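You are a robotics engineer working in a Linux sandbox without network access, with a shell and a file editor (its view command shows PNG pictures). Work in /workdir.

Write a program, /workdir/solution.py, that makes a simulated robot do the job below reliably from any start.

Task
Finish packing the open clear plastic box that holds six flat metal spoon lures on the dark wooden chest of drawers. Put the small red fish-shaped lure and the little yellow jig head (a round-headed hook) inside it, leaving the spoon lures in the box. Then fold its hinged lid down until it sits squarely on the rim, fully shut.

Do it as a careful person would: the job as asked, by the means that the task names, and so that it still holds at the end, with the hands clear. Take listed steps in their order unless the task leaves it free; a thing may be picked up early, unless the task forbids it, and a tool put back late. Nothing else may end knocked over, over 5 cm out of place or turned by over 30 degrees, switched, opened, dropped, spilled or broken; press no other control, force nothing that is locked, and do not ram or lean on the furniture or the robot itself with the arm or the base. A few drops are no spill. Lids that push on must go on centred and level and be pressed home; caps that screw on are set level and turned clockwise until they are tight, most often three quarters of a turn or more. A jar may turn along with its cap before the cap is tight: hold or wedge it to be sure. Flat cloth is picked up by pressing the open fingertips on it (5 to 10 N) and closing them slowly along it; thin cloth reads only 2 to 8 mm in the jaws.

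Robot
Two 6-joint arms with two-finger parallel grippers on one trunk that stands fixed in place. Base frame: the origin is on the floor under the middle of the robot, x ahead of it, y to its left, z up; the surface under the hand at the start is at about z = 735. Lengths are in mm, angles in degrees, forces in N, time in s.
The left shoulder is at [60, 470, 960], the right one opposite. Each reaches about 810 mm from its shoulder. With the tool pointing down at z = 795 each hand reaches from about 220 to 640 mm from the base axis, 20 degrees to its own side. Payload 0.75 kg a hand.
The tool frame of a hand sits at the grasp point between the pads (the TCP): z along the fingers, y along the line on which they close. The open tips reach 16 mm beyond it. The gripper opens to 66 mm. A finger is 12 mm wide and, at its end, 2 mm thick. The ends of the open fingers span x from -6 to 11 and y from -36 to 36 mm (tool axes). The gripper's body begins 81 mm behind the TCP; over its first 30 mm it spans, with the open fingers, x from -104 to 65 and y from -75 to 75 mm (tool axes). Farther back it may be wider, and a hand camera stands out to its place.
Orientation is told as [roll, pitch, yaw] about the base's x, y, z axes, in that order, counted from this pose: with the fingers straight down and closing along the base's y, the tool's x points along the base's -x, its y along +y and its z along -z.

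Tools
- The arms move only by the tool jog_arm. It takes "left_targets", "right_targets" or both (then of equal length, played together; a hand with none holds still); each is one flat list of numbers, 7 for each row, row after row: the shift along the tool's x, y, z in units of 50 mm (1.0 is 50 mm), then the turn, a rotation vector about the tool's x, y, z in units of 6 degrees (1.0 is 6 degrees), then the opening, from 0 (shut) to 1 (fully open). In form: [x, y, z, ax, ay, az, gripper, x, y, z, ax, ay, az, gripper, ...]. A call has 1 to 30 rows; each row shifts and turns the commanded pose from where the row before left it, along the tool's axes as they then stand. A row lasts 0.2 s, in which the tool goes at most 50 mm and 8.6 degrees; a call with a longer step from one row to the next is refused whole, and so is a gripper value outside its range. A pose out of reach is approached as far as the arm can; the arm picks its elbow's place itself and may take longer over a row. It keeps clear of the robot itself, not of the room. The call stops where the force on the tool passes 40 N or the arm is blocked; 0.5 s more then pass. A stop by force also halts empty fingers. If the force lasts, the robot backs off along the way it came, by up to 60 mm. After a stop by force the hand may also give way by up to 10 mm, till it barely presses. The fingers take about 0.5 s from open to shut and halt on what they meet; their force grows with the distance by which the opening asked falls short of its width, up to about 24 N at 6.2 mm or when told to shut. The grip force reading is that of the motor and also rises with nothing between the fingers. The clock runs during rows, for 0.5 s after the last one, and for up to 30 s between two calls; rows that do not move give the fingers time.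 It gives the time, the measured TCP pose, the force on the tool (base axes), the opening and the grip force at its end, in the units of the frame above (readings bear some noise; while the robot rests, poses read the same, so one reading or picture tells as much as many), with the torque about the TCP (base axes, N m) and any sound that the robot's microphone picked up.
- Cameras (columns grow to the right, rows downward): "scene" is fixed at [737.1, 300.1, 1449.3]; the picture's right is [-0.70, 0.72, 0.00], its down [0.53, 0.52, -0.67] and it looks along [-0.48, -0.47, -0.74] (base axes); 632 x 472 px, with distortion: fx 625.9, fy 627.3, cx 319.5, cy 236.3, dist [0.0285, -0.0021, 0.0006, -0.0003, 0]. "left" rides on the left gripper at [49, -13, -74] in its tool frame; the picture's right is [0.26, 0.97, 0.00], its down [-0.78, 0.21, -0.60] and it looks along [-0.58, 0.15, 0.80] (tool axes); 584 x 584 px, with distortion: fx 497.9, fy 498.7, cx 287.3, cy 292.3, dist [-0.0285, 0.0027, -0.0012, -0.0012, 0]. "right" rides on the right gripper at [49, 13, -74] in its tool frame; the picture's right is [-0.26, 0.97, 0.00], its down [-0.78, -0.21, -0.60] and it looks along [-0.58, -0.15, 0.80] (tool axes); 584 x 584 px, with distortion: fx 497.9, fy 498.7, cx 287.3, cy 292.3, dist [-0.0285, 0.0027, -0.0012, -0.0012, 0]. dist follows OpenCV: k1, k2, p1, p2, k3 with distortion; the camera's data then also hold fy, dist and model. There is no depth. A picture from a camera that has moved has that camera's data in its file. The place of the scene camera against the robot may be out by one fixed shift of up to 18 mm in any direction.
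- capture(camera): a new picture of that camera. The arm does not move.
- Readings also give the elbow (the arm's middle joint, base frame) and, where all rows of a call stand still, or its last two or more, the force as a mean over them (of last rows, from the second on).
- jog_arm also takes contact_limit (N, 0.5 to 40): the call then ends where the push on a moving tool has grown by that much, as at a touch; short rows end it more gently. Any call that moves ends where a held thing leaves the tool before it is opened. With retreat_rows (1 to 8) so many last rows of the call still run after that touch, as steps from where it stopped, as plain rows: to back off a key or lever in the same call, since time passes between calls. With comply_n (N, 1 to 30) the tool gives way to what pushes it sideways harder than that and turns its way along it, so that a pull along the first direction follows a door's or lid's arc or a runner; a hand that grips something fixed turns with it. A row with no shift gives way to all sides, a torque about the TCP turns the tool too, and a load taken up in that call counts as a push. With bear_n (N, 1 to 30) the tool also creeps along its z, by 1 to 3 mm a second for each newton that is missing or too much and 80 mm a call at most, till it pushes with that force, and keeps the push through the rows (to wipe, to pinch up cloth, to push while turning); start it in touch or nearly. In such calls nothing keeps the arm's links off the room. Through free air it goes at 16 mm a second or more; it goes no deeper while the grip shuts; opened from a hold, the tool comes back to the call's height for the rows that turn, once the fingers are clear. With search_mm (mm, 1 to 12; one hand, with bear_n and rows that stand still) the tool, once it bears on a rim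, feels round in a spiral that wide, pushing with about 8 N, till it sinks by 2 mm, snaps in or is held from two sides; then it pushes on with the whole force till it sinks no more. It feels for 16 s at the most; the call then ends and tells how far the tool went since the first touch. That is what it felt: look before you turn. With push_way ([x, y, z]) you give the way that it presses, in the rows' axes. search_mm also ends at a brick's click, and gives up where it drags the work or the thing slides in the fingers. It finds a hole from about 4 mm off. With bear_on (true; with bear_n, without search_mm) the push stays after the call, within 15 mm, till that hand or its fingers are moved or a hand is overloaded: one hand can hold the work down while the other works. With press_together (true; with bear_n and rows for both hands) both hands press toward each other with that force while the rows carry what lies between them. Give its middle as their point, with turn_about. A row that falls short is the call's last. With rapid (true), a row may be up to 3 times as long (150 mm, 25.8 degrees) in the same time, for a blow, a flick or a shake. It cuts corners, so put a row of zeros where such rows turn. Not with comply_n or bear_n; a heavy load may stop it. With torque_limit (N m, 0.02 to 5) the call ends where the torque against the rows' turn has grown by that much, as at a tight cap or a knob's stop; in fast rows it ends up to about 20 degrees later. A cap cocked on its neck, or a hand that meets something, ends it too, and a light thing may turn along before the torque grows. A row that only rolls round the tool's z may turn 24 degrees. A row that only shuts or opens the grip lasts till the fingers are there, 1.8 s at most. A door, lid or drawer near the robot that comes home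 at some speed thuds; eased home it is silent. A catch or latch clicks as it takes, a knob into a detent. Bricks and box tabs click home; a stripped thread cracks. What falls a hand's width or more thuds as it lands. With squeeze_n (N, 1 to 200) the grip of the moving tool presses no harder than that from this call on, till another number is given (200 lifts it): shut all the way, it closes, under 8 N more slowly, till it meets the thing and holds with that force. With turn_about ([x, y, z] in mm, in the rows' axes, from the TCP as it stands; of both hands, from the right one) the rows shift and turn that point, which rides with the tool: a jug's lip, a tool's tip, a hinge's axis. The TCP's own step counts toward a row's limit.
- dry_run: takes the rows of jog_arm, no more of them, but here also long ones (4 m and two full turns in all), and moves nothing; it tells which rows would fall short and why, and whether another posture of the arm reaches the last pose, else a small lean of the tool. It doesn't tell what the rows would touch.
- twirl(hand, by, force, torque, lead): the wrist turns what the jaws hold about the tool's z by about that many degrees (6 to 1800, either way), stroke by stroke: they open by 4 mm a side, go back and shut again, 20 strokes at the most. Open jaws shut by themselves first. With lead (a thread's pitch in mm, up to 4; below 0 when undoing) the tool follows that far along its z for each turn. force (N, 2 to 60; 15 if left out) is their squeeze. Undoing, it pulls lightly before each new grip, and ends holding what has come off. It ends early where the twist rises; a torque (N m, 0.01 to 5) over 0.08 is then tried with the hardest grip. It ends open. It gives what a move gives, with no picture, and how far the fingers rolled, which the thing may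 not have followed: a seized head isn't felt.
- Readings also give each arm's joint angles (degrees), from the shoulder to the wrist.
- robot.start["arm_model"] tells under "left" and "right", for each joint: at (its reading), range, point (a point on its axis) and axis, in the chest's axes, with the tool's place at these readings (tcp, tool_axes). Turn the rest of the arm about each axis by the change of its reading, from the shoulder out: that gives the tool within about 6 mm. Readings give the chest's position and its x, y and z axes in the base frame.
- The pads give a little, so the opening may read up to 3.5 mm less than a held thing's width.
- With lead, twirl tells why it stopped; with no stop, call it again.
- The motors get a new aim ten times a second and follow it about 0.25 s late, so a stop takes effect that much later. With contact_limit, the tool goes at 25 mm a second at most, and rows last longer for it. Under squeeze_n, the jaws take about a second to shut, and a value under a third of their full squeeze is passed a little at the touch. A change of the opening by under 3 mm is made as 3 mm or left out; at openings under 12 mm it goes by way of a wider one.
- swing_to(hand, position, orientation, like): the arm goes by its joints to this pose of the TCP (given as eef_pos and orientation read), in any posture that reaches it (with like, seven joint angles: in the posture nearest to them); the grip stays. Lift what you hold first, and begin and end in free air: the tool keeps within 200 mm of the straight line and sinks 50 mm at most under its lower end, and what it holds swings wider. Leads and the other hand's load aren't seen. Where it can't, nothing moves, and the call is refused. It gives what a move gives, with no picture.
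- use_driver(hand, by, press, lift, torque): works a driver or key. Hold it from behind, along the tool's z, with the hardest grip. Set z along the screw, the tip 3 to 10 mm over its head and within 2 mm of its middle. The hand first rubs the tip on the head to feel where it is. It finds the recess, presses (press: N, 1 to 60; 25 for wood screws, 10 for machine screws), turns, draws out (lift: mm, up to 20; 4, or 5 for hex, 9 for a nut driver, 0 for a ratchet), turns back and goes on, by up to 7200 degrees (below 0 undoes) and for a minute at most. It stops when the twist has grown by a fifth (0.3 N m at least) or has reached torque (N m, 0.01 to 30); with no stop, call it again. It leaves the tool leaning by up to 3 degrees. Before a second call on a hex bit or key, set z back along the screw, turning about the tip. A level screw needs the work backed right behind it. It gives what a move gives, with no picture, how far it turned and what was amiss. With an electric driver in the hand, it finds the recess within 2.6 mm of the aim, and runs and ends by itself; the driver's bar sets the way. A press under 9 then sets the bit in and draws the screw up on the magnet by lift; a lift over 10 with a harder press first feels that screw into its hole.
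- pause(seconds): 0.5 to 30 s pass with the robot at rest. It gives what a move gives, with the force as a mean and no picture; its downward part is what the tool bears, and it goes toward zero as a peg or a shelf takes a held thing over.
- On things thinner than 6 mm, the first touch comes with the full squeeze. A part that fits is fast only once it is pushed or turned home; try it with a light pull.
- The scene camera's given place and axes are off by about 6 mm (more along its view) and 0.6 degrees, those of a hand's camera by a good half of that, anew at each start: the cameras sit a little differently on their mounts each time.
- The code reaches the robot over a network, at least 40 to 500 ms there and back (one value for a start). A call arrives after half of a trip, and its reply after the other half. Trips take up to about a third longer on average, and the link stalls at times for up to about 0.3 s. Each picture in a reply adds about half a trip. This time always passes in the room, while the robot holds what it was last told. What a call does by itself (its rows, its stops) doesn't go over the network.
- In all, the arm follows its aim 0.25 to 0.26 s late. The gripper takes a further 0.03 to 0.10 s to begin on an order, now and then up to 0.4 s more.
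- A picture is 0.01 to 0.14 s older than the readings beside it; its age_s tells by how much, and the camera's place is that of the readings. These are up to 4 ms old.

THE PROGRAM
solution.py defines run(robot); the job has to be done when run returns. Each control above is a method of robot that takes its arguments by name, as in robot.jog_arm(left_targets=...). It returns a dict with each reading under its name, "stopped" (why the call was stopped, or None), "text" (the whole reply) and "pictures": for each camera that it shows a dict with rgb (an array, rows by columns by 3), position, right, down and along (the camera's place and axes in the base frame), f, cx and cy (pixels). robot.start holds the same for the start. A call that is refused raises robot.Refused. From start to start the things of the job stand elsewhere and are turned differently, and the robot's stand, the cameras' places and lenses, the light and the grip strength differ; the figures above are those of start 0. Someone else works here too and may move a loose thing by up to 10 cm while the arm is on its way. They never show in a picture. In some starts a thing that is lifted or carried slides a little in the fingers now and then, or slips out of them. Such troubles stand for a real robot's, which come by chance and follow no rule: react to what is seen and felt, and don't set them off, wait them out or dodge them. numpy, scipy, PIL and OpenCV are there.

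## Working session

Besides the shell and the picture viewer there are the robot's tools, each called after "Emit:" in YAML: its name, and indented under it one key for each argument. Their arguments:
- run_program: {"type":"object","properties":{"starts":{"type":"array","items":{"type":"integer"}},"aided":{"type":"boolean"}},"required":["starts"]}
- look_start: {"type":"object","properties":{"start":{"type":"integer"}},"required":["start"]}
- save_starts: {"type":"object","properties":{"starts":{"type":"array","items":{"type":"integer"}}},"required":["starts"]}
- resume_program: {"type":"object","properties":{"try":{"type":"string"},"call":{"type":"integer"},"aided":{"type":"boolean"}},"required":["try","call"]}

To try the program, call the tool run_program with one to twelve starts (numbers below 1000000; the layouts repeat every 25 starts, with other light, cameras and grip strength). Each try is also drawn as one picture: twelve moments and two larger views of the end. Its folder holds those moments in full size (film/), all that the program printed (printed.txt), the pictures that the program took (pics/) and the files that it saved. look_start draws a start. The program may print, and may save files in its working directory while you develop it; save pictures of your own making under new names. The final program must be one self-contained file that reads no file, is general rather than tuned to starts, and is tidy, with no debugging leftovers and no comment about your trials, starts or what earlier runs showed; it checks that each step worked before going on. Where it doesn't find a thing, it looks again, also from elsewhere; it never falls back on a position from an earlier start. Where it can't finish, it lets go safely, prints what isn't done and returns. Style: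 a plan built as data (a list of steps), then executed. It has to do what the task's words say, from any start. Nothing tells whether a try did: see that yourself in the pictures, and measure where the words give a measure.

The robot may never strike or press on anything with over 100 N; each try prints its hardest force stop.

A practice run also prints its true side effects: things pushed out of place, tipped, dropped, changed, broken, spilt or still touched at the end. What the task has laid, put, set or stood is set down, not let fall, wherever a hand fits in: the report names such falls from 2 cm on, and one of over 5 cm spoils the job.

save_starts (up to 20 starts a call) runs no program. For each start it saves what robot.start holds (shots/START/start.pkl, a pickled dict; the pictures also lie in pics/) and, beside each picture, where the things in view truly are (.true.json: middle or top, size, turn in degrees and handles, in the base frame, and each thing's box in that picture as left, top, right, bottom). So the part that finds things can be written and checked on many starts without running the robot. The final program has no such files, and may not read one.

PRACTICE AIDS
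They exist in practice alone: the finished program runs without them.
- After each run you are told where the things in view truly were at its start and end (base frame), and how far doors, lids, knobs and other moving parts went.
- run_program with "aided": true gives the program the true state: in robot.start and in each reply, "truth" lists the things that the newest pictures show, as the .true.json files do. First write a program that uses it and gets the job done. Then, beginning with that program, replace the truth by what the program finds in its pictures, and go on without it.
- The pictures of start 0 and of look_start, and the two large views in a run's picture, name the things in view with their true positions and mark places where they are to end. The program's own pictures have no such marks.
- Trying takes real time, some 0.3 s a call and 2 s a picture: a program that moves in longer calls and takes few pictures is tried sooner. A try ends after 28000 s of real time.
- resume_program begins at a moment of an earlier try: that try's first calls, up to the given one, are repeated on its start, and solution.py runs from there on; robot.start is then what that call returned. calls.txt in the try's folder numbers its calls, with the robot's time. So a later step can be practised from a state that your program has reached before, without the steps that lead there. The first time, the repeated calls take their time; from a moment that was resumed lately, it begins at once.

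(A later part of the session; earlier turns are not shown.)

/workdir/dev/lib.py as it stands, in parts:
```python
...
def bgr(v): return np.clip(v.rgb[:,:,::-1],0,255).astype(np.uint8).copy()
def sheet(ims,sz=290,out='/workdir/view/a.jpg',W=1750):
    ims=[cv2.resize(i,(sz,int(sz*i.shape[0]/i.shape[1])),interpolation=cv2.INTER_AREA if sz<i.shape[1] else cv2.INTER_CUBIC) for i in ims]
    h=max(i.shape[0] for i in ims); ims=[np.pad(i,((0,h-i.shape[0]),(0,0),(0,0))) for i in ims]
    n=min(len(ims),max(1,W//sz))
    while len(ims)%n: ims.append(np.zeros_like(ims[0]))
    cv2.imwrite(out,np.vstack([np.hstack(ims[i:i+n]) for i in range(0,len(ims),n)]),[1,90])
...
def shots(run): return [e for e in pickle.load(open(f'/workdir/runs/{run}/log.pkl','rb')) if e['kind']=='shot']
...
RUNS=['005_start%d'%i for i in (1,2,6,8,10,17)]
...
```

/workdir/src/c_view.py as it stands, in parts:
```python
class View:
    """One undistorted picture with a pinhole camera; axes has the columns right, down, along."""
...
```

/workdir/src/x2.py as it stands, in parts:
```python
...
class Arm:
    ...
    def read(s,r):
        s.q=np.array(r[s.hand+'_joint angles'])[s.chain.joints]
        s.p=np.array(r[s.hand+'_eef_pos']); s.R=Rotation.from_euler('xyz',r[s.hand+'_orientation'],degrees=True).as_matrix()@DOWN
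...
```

```bash
cd /workdir; ls; ls src dev runs; wc -l src/*; cat src/a_base.py src/b_arm.py
```

```text
dev
pics
runs
shots
solution.py
src
start0
view
dev:
a1.py
col.py
crop.py
fing.py
fits.pkl
kin.py
lib.py
mont.py
shots.py
t1.py
t2.py
t3.py
t4.py
t5.py
tab.py
v2.py

runs:
003_start0
004_start9
005_start1
005_start10
005_start17
005_start2
005_start6
005_start8

src:
a_base.py
b_arm.py
c_view.py
d_hand.py
e_box.py
x1.py
x2.py
   41 src/a_base.py
   41 src/b_arm.py
  126 src/c_view.py
   67 src/d_hand.py
  110 src/e_box.py
   64 src/x1.py
   66 src/x2.py
  515 total
import copy
import itertools

import cv2
import numpy as np
from scipy.optimize import least_squares
from scipy.spatial.transform import Rotation

DOWN = np.diag([-1.0, 1.0, -1.0])
UP = np.array([0.0, 0.0, 1.0])
FULL_WIDTH = 66.0


def rot(vector):
    """Rotation matrix of a rotation vector in degrees."""
    return Rotation.from_rotvec(np.radians(vector)).as_matrix()


def rotvec(matrix):
    return np.degrees(Rotation.from_matrix(matrix).as_rotvec())


def unit(vector):
    return np.asarray(vector, float) / np.linalg.norm(vector)


def heading(degrees):
    return np.array([np.cos(np.radians(degrees)), np.sin(np.radians(degrees)), 0.0])


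def azimuth(vector):
    return float(np.degrees(np.arctan2(vector[1], vector[0])))


def wrap(degrees):
    return (degrees + 180.0) % 360.0 - 180.0


def tool_axes(yaw, pitch=0.0, roll=0.0):
    """Tool axes: fingers down, tipped ahead by pitch and to the left by roll, then turned by yaw."""
    return rot([0, 0, yaw]) @ rot([roll, 0, 0]) @ rot([0, -pitch, 0]) @ DOWN


class Chain:
    """Forward and inverse kinematics of one arm, from the robot's own description."""

    def __init__(self, start, hand):
        model = start["arm_model"][hand]
        chest = np.array(start["chest position"])
        self.joints = [i for i, axis in enumerate(model["axis"]) if np.linalg.norm(axis) > 0.5]
        self.zero = np.array(model["at"])[self.joints]
        self.limits = np.array(model["range"])[self.joints]
        self.points = np.array(model["point"])[self.joints] + chest
        self.axes = np.array([unit(model["axis"][i]) for i in self.joints])
        self.cross = np.array([np.cross(np.eye(3), axis) for axis in self.axes])
        self.tcp = np.array(model["tcp"]) + chest
        self.tool = Rotation.from_matrix(np.array(model["tool_axes"]).T).as_matrix()

    def forward(self, angles):
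        """Tool place, tool axes and the Jacobian (mm and degrees per degree)."""
        turn, shift, axes, points = np.eye(3), np.zeros(3), [], []
        for axis, k, point, a in zip(self.axes, self.cross, self.points, np.radians(angles - self.zero)):
            axes.append(turn @ axis)
            points.append(turn @ point + shift)
            step = np.eye(3) + np.sin(a) * k + (1 - np.cos(a)) * k @ k
            shift = shift + turn @ (point - step @ point)
            turn = turn @ step
        place, axes = turn @ self.tcp + shift, np.array(axes)
        jacobian = np.vstack([np.radians(np.cross(axes, place - np.array(points))).T, axes.T])
        return place, turn @ self.tool, jacobian

    def inverse(self, place, axes, seed):
        """Joint angles for the pose next to the seed, or None if there are none."""
        angles = np.array(seed, float)
        for _ in range(40):
            at, now, jacobian = self.forward(angles)
            miss = np.r_[place - at, rotvec(axes @ now.T)]
            if np.abs(miss).max() < 0.01:
                return angles
            step = np.linalg.solve(jacobian.T @ jacobian + 1e-3 * np.eye(6), jacobian.T @ miss)
            angles += step * min(1.0, 25.0 / np.abs(step).max())
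        return None
```

```bash
cd /workdir; cat src/c_view.py src/d_hand.py
```

```text
class View:
    """One undistorted picture with a pinhole camera; axes has the columns right, down, along."""

    def __init__(self, picture):
        self.focal = np.array([picture["f"], picture.get("fy", picture["f"])], float)
        self.centre = np.array([picture["cx"], picture["cy"]], float)
        self.place = np.array(picture["position"], float)
        axes = np.array([picture["right"], picture["down"], picture["along"]], float).T
        self.axes = Rotation.from_matrix(axes).as_matrix()
        lens = np.array([[self.focal[0], 0, self.centre[0]], [0, self.focal[1], self.centre[1]], [0, 0, 1]])
        rgb = np.ascontiguousarray(picture["rgb"][:, :, :3]).astype(np.float32)
        self.size = np.array(rgb.shape[1::-1])
        maps = cv2.initUndistortRectifyMap(lens, np.array(picture.get("dist", np.zeros(5)), float), None, lens,
                                           tuple(int(n) for n in self.size), cv2.CV_32FC1)
        rgb = cv2.remap(rgb, *maps, cv2.INTER_LINEAR, borderMode=cv2.BORDER_REPLICATE)
        self.rgb = cv2.GaussianBlur(rgb, (0, 0), 0.8)
        self.free = np.ones(rgb.shape[:2], np.uint8)

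    def moved(self, place, axes):
        """The same picture, taken to come from another pose."""
        other = copy.copy(self)
        other.place, other.axes = place, axes
        return other

    def project(self, points):
        local = (np.asarray(points, float) - self.place) @ self.axes
        return local[..., :2] / np.maximum(local[..., 2:], 1.0) * self.focal + self.centre

    def ray(self, pixels):
        flat = (np.asarray(pixels, float) - self.centre) / self.focal
        return np.concatenate([flat, np.ones_like(flat[..., :1])], -1) @ self.axes.T

    def on_plane(self, pixels, height):
        ray = self.ray(pixels)
        return self.place + ray * (height - self.place[2]) / np.minimum(ray[..., 2:], -0.05)

    def sample(self, image, pixels):
        grid = np.asarray(pixels, np.float32).reshape(-1, pixels.shape[-2], 2)
        values = cv2.remap(image, grid, None, cv2.INTER_LINEAR, borderMode=cv2.BORDER_REPLICATE)
        return values.reshape(pixels.shape[:-1] + image.shape[2:])

    def shows(self, pixels, margin=3):
        """Which pixels lie inside the picture and are not covered by the hand's own fingers."""
        inside = np.all((pixels >= margin) & (pixels < self.size - margin), -1)
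        x, y = np.moveaxis(np.clip(pixels, 0, self.size - 1).astype(int), -1, 0)
        return inside & (self.free[y, x] > 0)

    def redness(self):
        r, g, _ = cv2.split(self.rgb)
        return (r - g) / (r + g + 20)

    def yellowness(self):
        r, g, b = cv2.split(self.rgb)
        return (np.minimum(r, g) - b) / (np.minimum(r, g) + b + 30)


def blobs(mask, least):
    """Pixel coordinates of each connected patch of the mask."""
    count, labels, stats, _ = cv2.connectedComponentsWithStats(mask.astype(np.uint8), connectivity=4)
    for label in range(1, count):
        x, y, w, h, area = stats[label]
        if area >= least:
            rows, columns = np.nonzero(labels[y:y + h, x:x + w] == label)
            yield np.c_[columns + x, rows + y].astype(float)


def footprint(points):
    """Middle, long axis, length and width of the ellipse that matches a level patch of points."""
    middle = points.mean(0)
    spread, axes = np.linalg.eigh(np.cov((points - middle)[:, :2].T))
    width, length = 4 * np.sqrt(np.maximum(spread, 0))
    return middle, np.r_[axes[:, 1], 0.0], length, width


def find_edges(view, image, pixels, normals, reach, falling=False):
    """Shift along each normal to the best edge within reach, and that edge's strength."""
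    steps = np.arange(-reach - 1, reach + 1.01, 0.5)
    tangents = normals @ [[0, 1], [-1, 0]]
    line = pixels[:, None] + normals[:, None] * steps[:, None]
    profile = sum(view.sample(image, line + side * tangents[:, None]) for side in (-2, 0, 2)) / 3
    slope = (profile[:, 2:] - profile[:, :-2]).reshape(len(pixels), len(steps) - 2, -1)
    slope = np.maximum(-slope[..., 0], 0) if falling else np.linalg.norm(slope, axis=-1)
    steps = steps[1:-1]
    peak = (slope[:, 1:-1] >= slope[:, :-2]) & (slope[:, 1:-1] > slope[:, 2:])
    best = 1 + np.argmax(peak * np.sqrt(slope[:, 1:-1]) * np.exp(-0.5 * (steps[1:-1] / reach) ** 2), 1)
    before, at, after = (slope[np.arange(len(pixels)), best + k] for k in (-1, 0, 1))
    fine = np.clip(0.25 * (after - before) / np.maximum(2 * at - before - after, 1e-6), -0.5, 0.5)
    return steps[best] + fine, at * peak.any(1)


def edge_samples(view, segments, spacing=10.0):
    """Points along 3-D segments, about a spacing of pixels apart, with their normals in the picture."""
    points, normals, owners = [], [], []
    for index, (a, b) in enumerate(segments):
        span = np.diff(view.project([a, b]), axis=0)[0]
        count = int(np.clip(np.linalg.norm(span) / spacing, 2, 40))
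        points.append(a + (b - a) * ((np.arange(count) + 0.5) / count)[:, None])
        normals.append(np.tile(np.array([span[1], -span[0]]) / max(np.linalg.norm(span), 1e-6), (count, 1)))
        owners += [index] * count
    return np.vstack(points), np.vstack(normals), np.array(owners)


def find_stripes(view, height):
    """The red stripes of the spoon lures: pixel, place at the given height, and whether the blade is gold."""
    red, yellow, found = view.redness(), view.yellowness(), []
    green = np.ascontiguousarray(view.rgb[:, :, 1])
    chroma = view.rgb[:, :, 0] - green
    for level in (90, 70, 55, 42, 30):
        for pixels in blobs((chroma > level) & (red > level / 330) & (view.free > 0), 8):
            if len(pixels) > 6000 or not view.shows(pixels, 2).all():
                continue
            middle, axis, length, width = footprint(view.on_plane(pixels, height))
            if not (14 < length < 32 and width < 9 and length > 2.2 * width):
                continue
            along = np.linspace(-5, 5, 5)[:, None] * axis
            across = np.cross(UP, axis) * 5
            core, left, right = (view.project(middle + along + k * across) for k in (0, 1, -1))
            flank = [view.sample(green, side).mean() for side in (left, right)]
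            if min(flank) < 1.05 * view.sample(green, core).mean() or max(flank) < 1.25 * view.sample(green, core).mean():
                continue
            if all(np.linalg.norm(middle - other["place"]) > 12 for other in found):
                gold = view.sample(yellow, np.vstack([left, right])).mean() > 0.16
                found.append(dict(pixel=view.project(middle), place=middle, axis=axis, gold=gold, length=length))
    return found


def finger_edges(width):
    """The fingers' outline as the hand's camera sees it (tool frame), and a point inside the finger for each edge."""
    edges, inner = [], []
    for side in (1, -1):
        front, back, outer, shank, heel = (np.array([x, side * (width / 2 + y), z]) for x, y, z in (
            (8.85, 0, 16), (-1.25, 0, 16), (8.85, 2.2, 16), (16.2, 17.6, -20), (-17.7, 4.6, -30)))
        for a, b, trim in ((outer, shank, 0.03), (front, back, 0.12), (back, heel, 0.03)):
            edges.append((a + (b - a) * trim, b - (b - a) * trim))
            inner.append([3, side * (width / 2 + 3), -5])
    return edges, np.array(inner)


def finger_points(width):
    """Corners of one finger's cross-sections from the tip to the rail (tool frame, the finger on the +y side)."""
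    sections = ((16, -1.5, 9, 0, 2.5), (0, -7, 13.5, 1.5, 9.5), (-20, -14.5, 20, 3.5, 18),
                (-45, -24, 32, 5, 29), (-62, -24, 32, 5, 36), (-81, -22, 28, 5, 40))
    return np.array([[[x, width / 2 + y, z] for x in (x0, x1) for y in (y0, y1)] for z, x0, x1, y0, y1 in sections])


def fit_mount(shots, place, axes):
    """Pose of a hand's camera in the tool frame, from the fingers' outline in (view, width) pairs; None if unclear."""
    def outline(view, width, shift):
        camera = view.moved(place + shift[:3], rot(shift[3:]) @ axes)
        edges, inner = finger_edges(width)
        points, normals, owners = edge_samples(camera, edges, 6.0)
        pixels = camera.project(points)
        normals *= np.sign(((camera.project(inner)[owners] - pixels) * normals).sum(1))[:, None]
        seen = np.all((pixels > 8) & (pixels < view.size - 8), 1)
        return points[seen], pixels[seen], normals[seen]

    greys = [np.log(view.rgb.mean(2) + 30) for view, _ in shots]
    sideways = np.arange(-9, 9.1, 0.75)
    grid = np.array(list(itertools.product(sideways, sideways, np.arange(-12, 12.1, 2)))) @ axes.T
    score = -np.linalg.norm(grid, axis=1) * 1e-3
    for (view, width), grey in zip(shots, greys):
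        points, _, normals = outline(view, width, np.zeros(6))
        pixels = view.moved(place, axes).project(points[::2] - grid[:, None])
        step = view.sample(grey, pixels - 3 * normals[::2]) - view.sample(grey, pixels + 3 * normals[::2])
        score += np.clip(step, -0.2, 0.6).mean(1)
    shift = np.r_[grid[np.argmax(score)], 0, 0, 0]
    for reach in (6, 3, 2):
        marks = []
        for (view, width), grey in zip(shots, greys):
            points, pixels, normals = outline(view, width, shift)
            offset, strength = find_edges(view, grey, pixels, normals, reach, falling=True)
            marks.append((view, points, pixels + normals * offset[:, None], normals, strength > 0.04))

        def misses(x):
            return np.concatenate([((view.moved(place + x[:3], rot(x[3:]) @ axes).project(points) - pixels) * normals)
                                   .sum(1)[good] for view, points, pixels, normals, good in marks])

        shift = least_squares(lambda x: np.r_[misses(x), x / [4, 4, 4, 0.15, 0.15, 0.15]], shift, loss="soft_l1").x
    share = np.sum(np.abs(misses(shift)) < 1.5) / sum(len(mark[1]) for mark in marks)
    return (place + shift[:3], rot(shift[3:]) @ axes) if share > 0.65 else None


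def mask_fingers(view, mount, width):
    """Marks the part of a hand camera's picture that its own fingers cover."""
    camera = view.moved(*mount)
    for side in (1, -1):
        sections = finger_points(width)[:4] * [1, side, 1]
        for pair in zip(sections, sections[1:]):
            hull = cv2.convexHull(np.clip(camera.project(np.vstack(pair)), -4000, 4000).astype(np.int32))
            cv2.fillConvexPoly(view.free, hull, 0)
    view.free = cv2.erode(view.free, np.ones((7, 7), np.uint8))
```

```bash
cd /workdir; cat src/e_box.py; cat dev/lib.py; cat src/x2.py
```

```text
# The box's frame: origin under its middle on the chest's top, x toward the hinge, y along the hinge, z up.
BOX_HALF = np.array([63.0, 88.0])
BOX_HEIGHT, BOX_WALL = 50.0, 3.0
HINGE = np.array([65.0, 0.0, 52.0])
LID_SPAN, LID_HALF_THICKNESS, TAB_END, TAB_HALF = (4.0, 130.0), 1.5, 144.0, 19.0
SPOON_TOP = 9.0
STRIPES = np.array([[x, y, SPOON_TOP] for y in (-34.0, 46.0) for x in (-35.0, 0.0, 35.0)])


def lid_axes(angle):
    """Columns: out from the hinge along the lid, along the hinge, and out of the lid's top face."""
    c, s = np.cos(np.radians(angle)), np.sin(np.radians(angle))
    return np.array([[-c, 0, s], [0, 1, 0], [s, 0, c]])


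def on_lid(points, angle):
    return HINGE + np.asarray(points, float) @ lid_axes(angle).T


def lid_edges(eye, angle):
    """The lid's silhouette from the eye (box frame), as segments in the lid's frame."""
    eye, half, edges = (eye - HINGE) @ lid_axes(angle), LID_HALF_THICKNESS, []
    near = half * np.sign(eye[2])
    low, high = LID_SPAN
    for s, y0, y1, outward in ((low, -80, 80, -1), (high, -85, -TAB_HALF - 3, 1), (high, TAB_HALF + 3, 85, 1),
                               (TAB_END, 3 - TAB_HALF, TAB_HALF - 3, 1)):
        t = -near if (eye[0] - s) * outward > 0 else near
        edges.append((np.array([s, y0, t]), np.array([s, y1, t])))
    for y in (-BOX_HALF[1], BOX_HALF[1]):
        t = -near if (eye[1] - y) * y > 0 else near
        edges.append((np.array([low + 3, y, t]), np.array([high - 3, y, t])))
    return edges


def lid_outline(camera, angle, spacing=9.0):
    """Visible points of the lid's silhouette (lid frame) with their pixels, normals and edge numbers."""
    edges = [on_lid(edge, angle) for edge in lid_edges(camera.place, angle)]
    points, normals, owners = edge_samples(camera, edges, spacing)
    pixels = camera.project(points)
    seen = camera.shows(pixels, 5) & ((points - camera.place) @ camera.axes[:, 2] > 20)
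    return ((points - HINGE) @ lid_axes(angle))[seen], pixels[seen], normals[seen], owners[seen]


def match_stripes(stripes, table):
    """Pose of the box that lays most stripes on the spoons' pattern: (origin, yaw, stripe-to-spoon pairs) or None."""
    best, places = (2.5, None), np.array([stripe["place"] for stripe in stripes]).reshape(-1, 3)
    gold = np.array([stripe["gold"] for stripe in stripes])
    for i, j in itertools.combinations(range(len(stripes)), 2):
        for a, b in itertools.permutations(range(len(STRIPES)), 2):
            seen, known = places[j] - places[i], STRIPES[b] - STRIPES[a]
            scale = np.linalg.norm(seen) / np.linalg.norm(known)
            if gold[i] != (a < 3) or gold[j] != (b < 3) or not 0.8 < scale < 1.25:
                continue
            yaw = azimuth(seen) - azimuth(known)
            turn = rot([0, 0, yaw])
            apart = np.linalg.norm(places[:, None] - places[i] - scale * (STRIPES - STRIPES[a]) @ turn.T, axis=2)
            pairs = [(k, n) for k, n in enumerate(apart.argmin(1)) if apart[k, n] < 11 and gold[k] == (n < 3)
                     and abs(stripes[k]["axis"] @ turn[:, 1]) > 0.9]
            score = sum(1 - apart[k, n] / 40 for k, n in pairs) + 0.1 * np.cos(np.radians(yaw))
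            if score > best[0] and len({n < 3 for _, n in pairs}) == 2:
                origin = np.mean([places[k] - turn @ STRIPES[n] for k, n in pairs], 0)
                best = score, (np.r_[origin[:2], table], yaw, pairs)
    return best[1]


def fit_box(view, table, angles, tilt_doubt=4.0):
    """The camera's true pose in the box's frame and the lid's angle, from the spoons and the lid's outline."""
    stripes = find_stripes(view, table + SPOON_TOP)
    match = match_stripes(stripes, table)
    if match is None:
        return None
    origin, yaw, pairs = match
    turn = rot([0, 0, yaw])
    place, axes = (view.place - origin) @ turn, turn.T @ view.axes
    marks = np.array([stripes[k]["pixel"] for k, _ in pairs])
    spoons = STRIPES[[n for _, n in pairs]]
    pixel_mm = np.linalg.norm(place) / view.focal[0]

    def camera(x):
        return view.moved(place + x[:3], rot(x[3:6]) @ axes)

    def base_misses(x):
        return np.r_[(camera(x).project(spoons) - marks).ravel() / (0.5 + 0.3 / pixel_mm),
                     x[:6] / [80, 80, 10, tilt_doubt, tilt_doubt, 20]]

    x = least_squares(base_misses, np.zeros(6), loss="soft_l1").x
    image = np.sqrt(view.rgb)

    def support(angle):
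        _, pixels, normals, _ = lid_outline(camera(x), angle)
        return np.minimum(find_edges(view, image, pixels, normals, 4)[1], 0.8).sum() if len(pixels) else 0.0

    angle = max(angles, key=support)
    x = np.r_[x, angle]
    for reach in (10, 6, 3):
        points, pixels, normals, owners = lid_outline(camera(x), x[6])
        if len(points) < 8:
            return dict(camera=camera(x), angle=None, spoons=len(pairs), share=0.0)
        offset, strength = find_edges(view, image, pixels, normals, reach)
        targets, weight = pixels + normals * offset[:, None], np.minimum(strength / 0.5, 1) * (strength > 0.1)

        def edge_misses(x):
            return ((camera(x).project(on_lid(points, x[6])) - targets) * normals).sum(1)

        x = least_squares(lambda x: np.r_[base_misses(x), edge_misses(x) * weight / 1.5, (x[6] - angle) / 5], x,
                          loss="cauchy").x
    good = (np.abs(edge_misses(x)) < 1.5) & (weight > 0)
    return dict(camera=camera(x), angle=float(x[6]), spoons=len(pairs), share=float(good.mean()), pairs=pairs,marks=marks,spoon_pts=spoons,edge=(points[good],targets[good],normals[good],owners[good]))
import pickle,json,sys,glob,os
for f in sorted(glob.glob('/workdir/src/[a-w]_*.py')): exec(compile(open(f).read(),f,'exec'))
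np.set_printoptions(precision=2,suppress=True,linewidth=200)
def start(s): return pickle.load(open(f'/workdir/shots/{s}/start.pkl','rb'))
def truth(s):
    T={}
    for c in ('scene','left','right'):
        for t in json.load(open(f'/workdir/shots/{s}/pics/000_{c}.true.json'))['things']:
            if 'centre' in t: T[t['name']]=t
    return T
def bgr(v): return np.clip(v.rgb[:,:,::-1],0,255).astype(np.uint8).copy()
def sheet(ims,sz=290,out='/workdir/view/a.jpg',W=1750):
    ims=[cv2.resize(i,(sz,int(sz*i.shape[0]/i.shape[1])),interpolation=cv2.INTER_AREA if sz<i.shape[1] else cv2.INTER_CUBIC) for i in ims]
    h=max(i.shape[0] for i in ims); ims=[np.pad(i,((0,h-i.shape[0]),(0,0),(0,0))) for i in ims]
    n=min(len(ims),max(1,W//sz))
    while len(ims)%n: ims.append(np.zeros_like(ims[0]))
    cv2.imwrite(out,np.vstack([np.hstack(ims[i:i+n]) for i in range(0,len(ims),n)]),[1,90])
def dots(im,uv,col=(0,255,0),r=1):
    for p in np.reshape(uv,(-1,2)):
        if np.abs(p).max()<5000: cv2.circle(im,(int(round(p[0]*16)),int(round(p[1]*16))),int(r*16),col,-1,cv2.LINE_AA,4)
def label(im,t,y=22): cv2.putText(im,str(t),(5,y),0,0.8,(0,255,255),2)
def shots(run): return [e for e in pickle.load(open(f'/workdir/runs/{run}/log.pkl','rb')) if e['kind']=='shot']
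def tr(e,name):
    L=e['truth']['things'] if isinstance(e['truth'],dict) else e['truth']
    L=[t for t in L if t['name']==name and 'centre' in t]
    return L[0] if L else None
RUNS=['005_start%d'%i for i in (1,2,6,8,10,17)]
def nominal_mount(st,h):
    v=View(st['pictures'][h]); R=Rotation.from_euler('xyz',st[h+'_orientation'],degrees=True).as_matrix()@DOWN
    return (v.place-st[h+'_eef_pos'])@R,R.T@v.axes
def mounts(run):
    log=pickle.load(open(f'/workdir/runs/{run}/log.pkl','rb')); st=log[0]['r']; M={}
    for h in('left','right'):
        S=[(View(e['pic']),e['open']*66) for e in log if e['kind']=='shot' and e['tag']=='fingers' and e['hand']==h and e['open'] in(1,.5)]
        M[h]=fit_mount(S,*nominal_mount(st,h))
    return M
def hand_view(e,M):
    v=View(e['pic']); m=M[e['hand']]; mask_fingers(v,m,e['open']*66)
    return v.moved(e['p']+e['R']@m[0],e['R']@m[1])

import pickle
class Arm:
    HALF=np.array([0.13,1.1,0.55,0.1,0.3,0.2])
    def __init__(s,robot,hand,log):
        s.robot,s.hand,s.log=robot,hand,log
        s.chain=Chain(robot.start,hand); s.read(robot.start)
        s.cq=s.q.copy(); s.cp,s.cR,_=s.chain.forward(s.cq); s.open=1.0; s.dir=np.zeros(6)
    def read(s,r):
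        s.q=np.array(r[s.hand+'_joint angles'])[s.chain.joints]
        s.p=np.array(r[s.hand+'_eef_pos']); s.R=Rotation.from_euler('xyz',r[s.hand+'_orientation'],degrees=True).as_matrix()@DOWN
    def go(s,p,R,step=25,ff=1,tag=''):
        p=np.array(p,float); rv=rotvec(R@s.R.T)
        n=int(max(np.ceil(np.linalg.norm(p-s.p)/step),np.ceil(np.linalg.norm(rv)/6),1))
        q=s.q.copy(); rows=[]; q0=q.copy(); ref=q.copy()
        for k in range(1,n+1):
            qn=s.chain.inverse(s.p+(p-s.p)*k/n,rot(rv*k/n)@s.R,q)
            if qn is None: print('unreachable',p); return
            mv=np.abs(qn-ref)>0.08
            s.dir=np.where(mv,np.sign(qn-ref),s.dir); ref=np.where(mv,qn,ref)
            q=qn; s.cq=q+ff*s.dir*s.HALF
            cp,cR,_=s.chain.forward(s.cq)
            rows.append([*(s.cR.T@(cp-s.cp)/50),*(rotvec(s.cR.T@cR)/6),s.open]); s.cp,s.cR=cp,cR
        rows.append([0]*6+[s.open])
        for i in range(0,len(rows),30):
            r=s.robot.jog_arm(**{s.hand+'_targets':[float(v) for row in rows[i:i+30] for v in row]})
        s.read(r)
        s.log.append(dict(kind='go',hand=s.hand,q0=q0,want=q,cq=s.cq.copy(),q=s.q.copy(),dir=s.dir.copy(),p=p,got=s.p.copy(),step=step,r={k:v for k,v in r.items() if k!='pictures'}))
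        print(s.hand,tag,np.round(p),np.round(s.p-p,1),np.round(s.cq-s.q,2),r['stopped'])
    def shot(s,cam=None,tag=''):
        r=s.robot.capture(camera=cam or s.hand)
        s.log.append(dict(kind='shot',hand=s.hand,cam=cam or s.hand,tag=tag,p=s.p.copy(),R=s.R.copy(),q=s.q.copy(),open=s.open,pic=r['pictures'][cam or s.hand],truth=r.get('truth')))
def thing(truth,name):
    L=truth['things'] if isinstance(truth,dict) else truth
    return [t for t in L if t['name']==name and 'centre' in t][0]

def run(robot):
    log=[dict(kind='start',r=robot.start)]
    T=robot.start['truth']
    box=np.array(thing(T,'clear lure box')['centre']); box[2]=735
    red=np.array(thing(T,'red crankbait')['centre']); jig=np.array(thing(T,'yellow jig head')['centre'])
    B=rot([0,0,10]); W=lambda *v: box+B@np.array(v,float)
    L,R=Arm(robot,'left',log),Arm(robot,'right',log)
    def fingers(A):
        for o in (0.75,0.5,0.25,0,1):
            A.open=o
            robot.jog_arm(**{A.hand+'_targets':[0,0,0,0,0,0,o]*2}); A.shot(tag='fingers')
    try:
        L.go([300,250,1000],tool_axes(0))
        R.go([300,-200,1050],tool_axes(0,50)); fingers(R)
        for pos,ax in [(W(-110,0,270),tool_axes(10)),(W(-140,-60,250),tool_axes(30)),(W(-140,60,250),tool_axes(-10)),(W(-100,0,200),tool_axes(10)),(W(-90,0,160),tool_axes(10)),(W(-70,-10,120),tool_axes(10,15)),(W(-110,0,270),tool_axes(10))]:
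            R.go(pos,ax); R.shot(tag='box')
        R.go(jig+[-20,0,230],tool_axes(0)); R.shot(tag='jig')
        for h,yaw in [(140,0),(80,0),(50,0)]:
            R.go(jig+[0,0,h],tool_axes(-30,10)); R.shot(tag='jig')
        R.go(jig+[-20,0,250],tool_axes(0))
        R.go([300,-350,1000],tool_axes(0)); R.shot('scene')
        L.go([300,200,1050],tool_axes(0,50)); fingers(L)
        L.go(red+[-40,0,240],tool_axes(0)); L.shot(tag='red')
        for h in [140,80,45]:
            L.go(red+[0,0,h],tool_axes(30)); L.shot(tag='red')
        L.go(red+[-40,0,240],tool_axes(30))
        for pos,ax in [(W(-120,60,250),tool_axes(-20,15)),(W(-140,0,230),tool_axes(-10,20,-15)),(W(-100,50,170),tool_axes(-50,25)),(W(-80,30,130),tool_axes(-55,35))]:
            L.go(pos,ax); L.shot(tag='box')
    finally:
        pickle.dump(log,open('log.pkl','wb'))
```

View /workdir/start0/pics/000_scene.png

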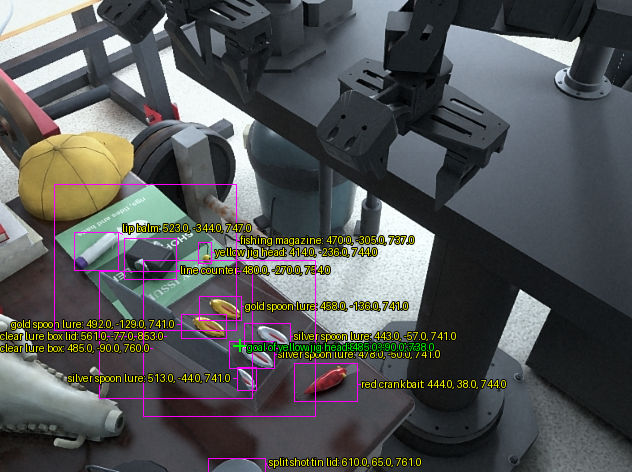

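```bash
cd /workdir; cat > dev/u1.py <<'E'
exec(open('/workdir/dev/lib.py').read())
ims=[]
for run in RUNS:
    for e in shots(run):
        if e['tag']==sys.argv[1]:
            v=View(e['pic']); im=bgr(v); ims.append(im)
sheet(ims,sz=290,W=290*4)
E
python dev/u1.py red; cp view/a.jpg view/red.jpg; python dev/u1.py jig; cp view/a.jpg view/jig.jpg; cat shots/0/pics/000_scene.true.json | head -c 3500
```

```text
{"time_s": 0.0, "things": [{"name": "red crankbait", "centre": [444.0, 38.0, 744.0], "size": [60.0, 18.0, 18.0], "yaw": -15.0, "tilt": 0, "foot_top_z": [735.0, 753.0], "box": [294, 363, 357, 401]}, {"name": "clear lure box", "top": [485.0, -90.0, 738.0], "size": [170.0, 120.0], "yaw": -80.0}, {"name": "yellow jig head", "centre": [414.0, -236.0, 744.0], "size": [43.0, 22.0, 14.0], "yaw": -132.0, "tilt": 2, "foot_top_z": [736.0, 752.0], "box": [198, 242, 211, 263]}, {"name": "clear lure box lid", "centre": [561.0, -77.0, 853.0], "handles": [[573.0, -75.0, 921.0]], "moves": "turns", "axis": [-0.17, 0.98, 0.0], "pivot": [549.0, -79.0, 787.0], "now": 100.0, "shut_open": [0.0, 110.0], "box": [99, 271, 252, 398]}, {"name": "line counter", "centre": [480.0, -270.0, 754.0], "size": [40.0, 60.0, 30.0], "yaw": 20.0, "tilt": 0, "foot_top_z": [739.0, 769.0], "box": [124, 238, 176, 279]}, {"name": "gold spoon lure", "centre": [458.0, -136.0, 741.0], "size": [44.0, 19.0, 6.0], "yaw": -80.0, "tilt": 0, "foot_top_z": [738.0, 744.0], "box": [199, 296, 241, 320]}, {"name": "silver spoon lure", "centre": [443.0, -57.0, 741.0], "size": [44.0, 19.0, 6.0], "yaw": -79.0, "tilt": 0, "foot_top_z": [738.0, 744.0], "box": [244, 323, 290, 348]}, {"name": "clear lure box", "centre": [485.0, -90.0, 760.0], "size": [176.0, 126.0, 50.0], "yaw": -80.0, "tilt": 0, "foot_top_z": [735.0, 785.0], "box":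 [143, 260, 315, 416]}, {"name": "gold spoon lure", "centre": [492.0, -129.0, 741.0], "size": [44.0, 19.0, 6.0], "yaw": -77.0, "tilt": 0, "foot_top_z": [738.0, 744.0], "box": [181, 314, 226, 338]}, {"name": "fishing magazine", "centre": [470.0, -305.0, 737.0], "size": [170.0, 220.0, 4.0], "yaw": -3.0, "tilt": 0, "foot_top_z": [735.0, 739.0], "box": [54, 184, 236, 330]}, {"name": "silver spoon lure", "centre": [478.0, -50.0, 741.0], "size": [44.0, 19.0, 6.0], "yaw": -81.0, "tilt": 0, "foot_top_z": [738.0, 744.0], "box": [229, 341, 274, 368]}, {"name": "gold spoon lure", "centre": [526.0, -123.0, 741.0], "size": [44.0, 19.0, 6.0], "yaw": -81.0, "tilt": 0, "foot_top_z": [738.0, 744.0]}, {"name": "silver spoon lure", "centre": [513.0, -44.0, 741.0], "size": [44.0, 19.0, 6.0], "yaw": -83.0, "tilt": 0, "foot_top_z": [738.0, 744.0], "box": [237, 367, 256, 390]}, {"name": "lip balm", "centre": [523.0, -344.0, 747.0], "size": [17.0, 17.0, 68.0], "yaw": -114.0, "tilt": 90, "foot_top_z": [739.0, 756.0], "box": [74, 232, 118, 270]}, {"name": "split shot tin lid", "centre": [610.0, 65.0, 761.0], "size": [66.0, 66.0, 13.0], "yaw": 0.0, "tilt": 0, "foot_top_z": [755.0, 768.0], "box": [208, 458, 265, 477]}, {"name": "split shot tin", "centre": [610.0, 65.0, 750.0], "size": [60.0, 60.0, 30.0], "yaw": 0.0, "tilt": 0, "foot_top_z": [735.0, 765.0]}]}
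```

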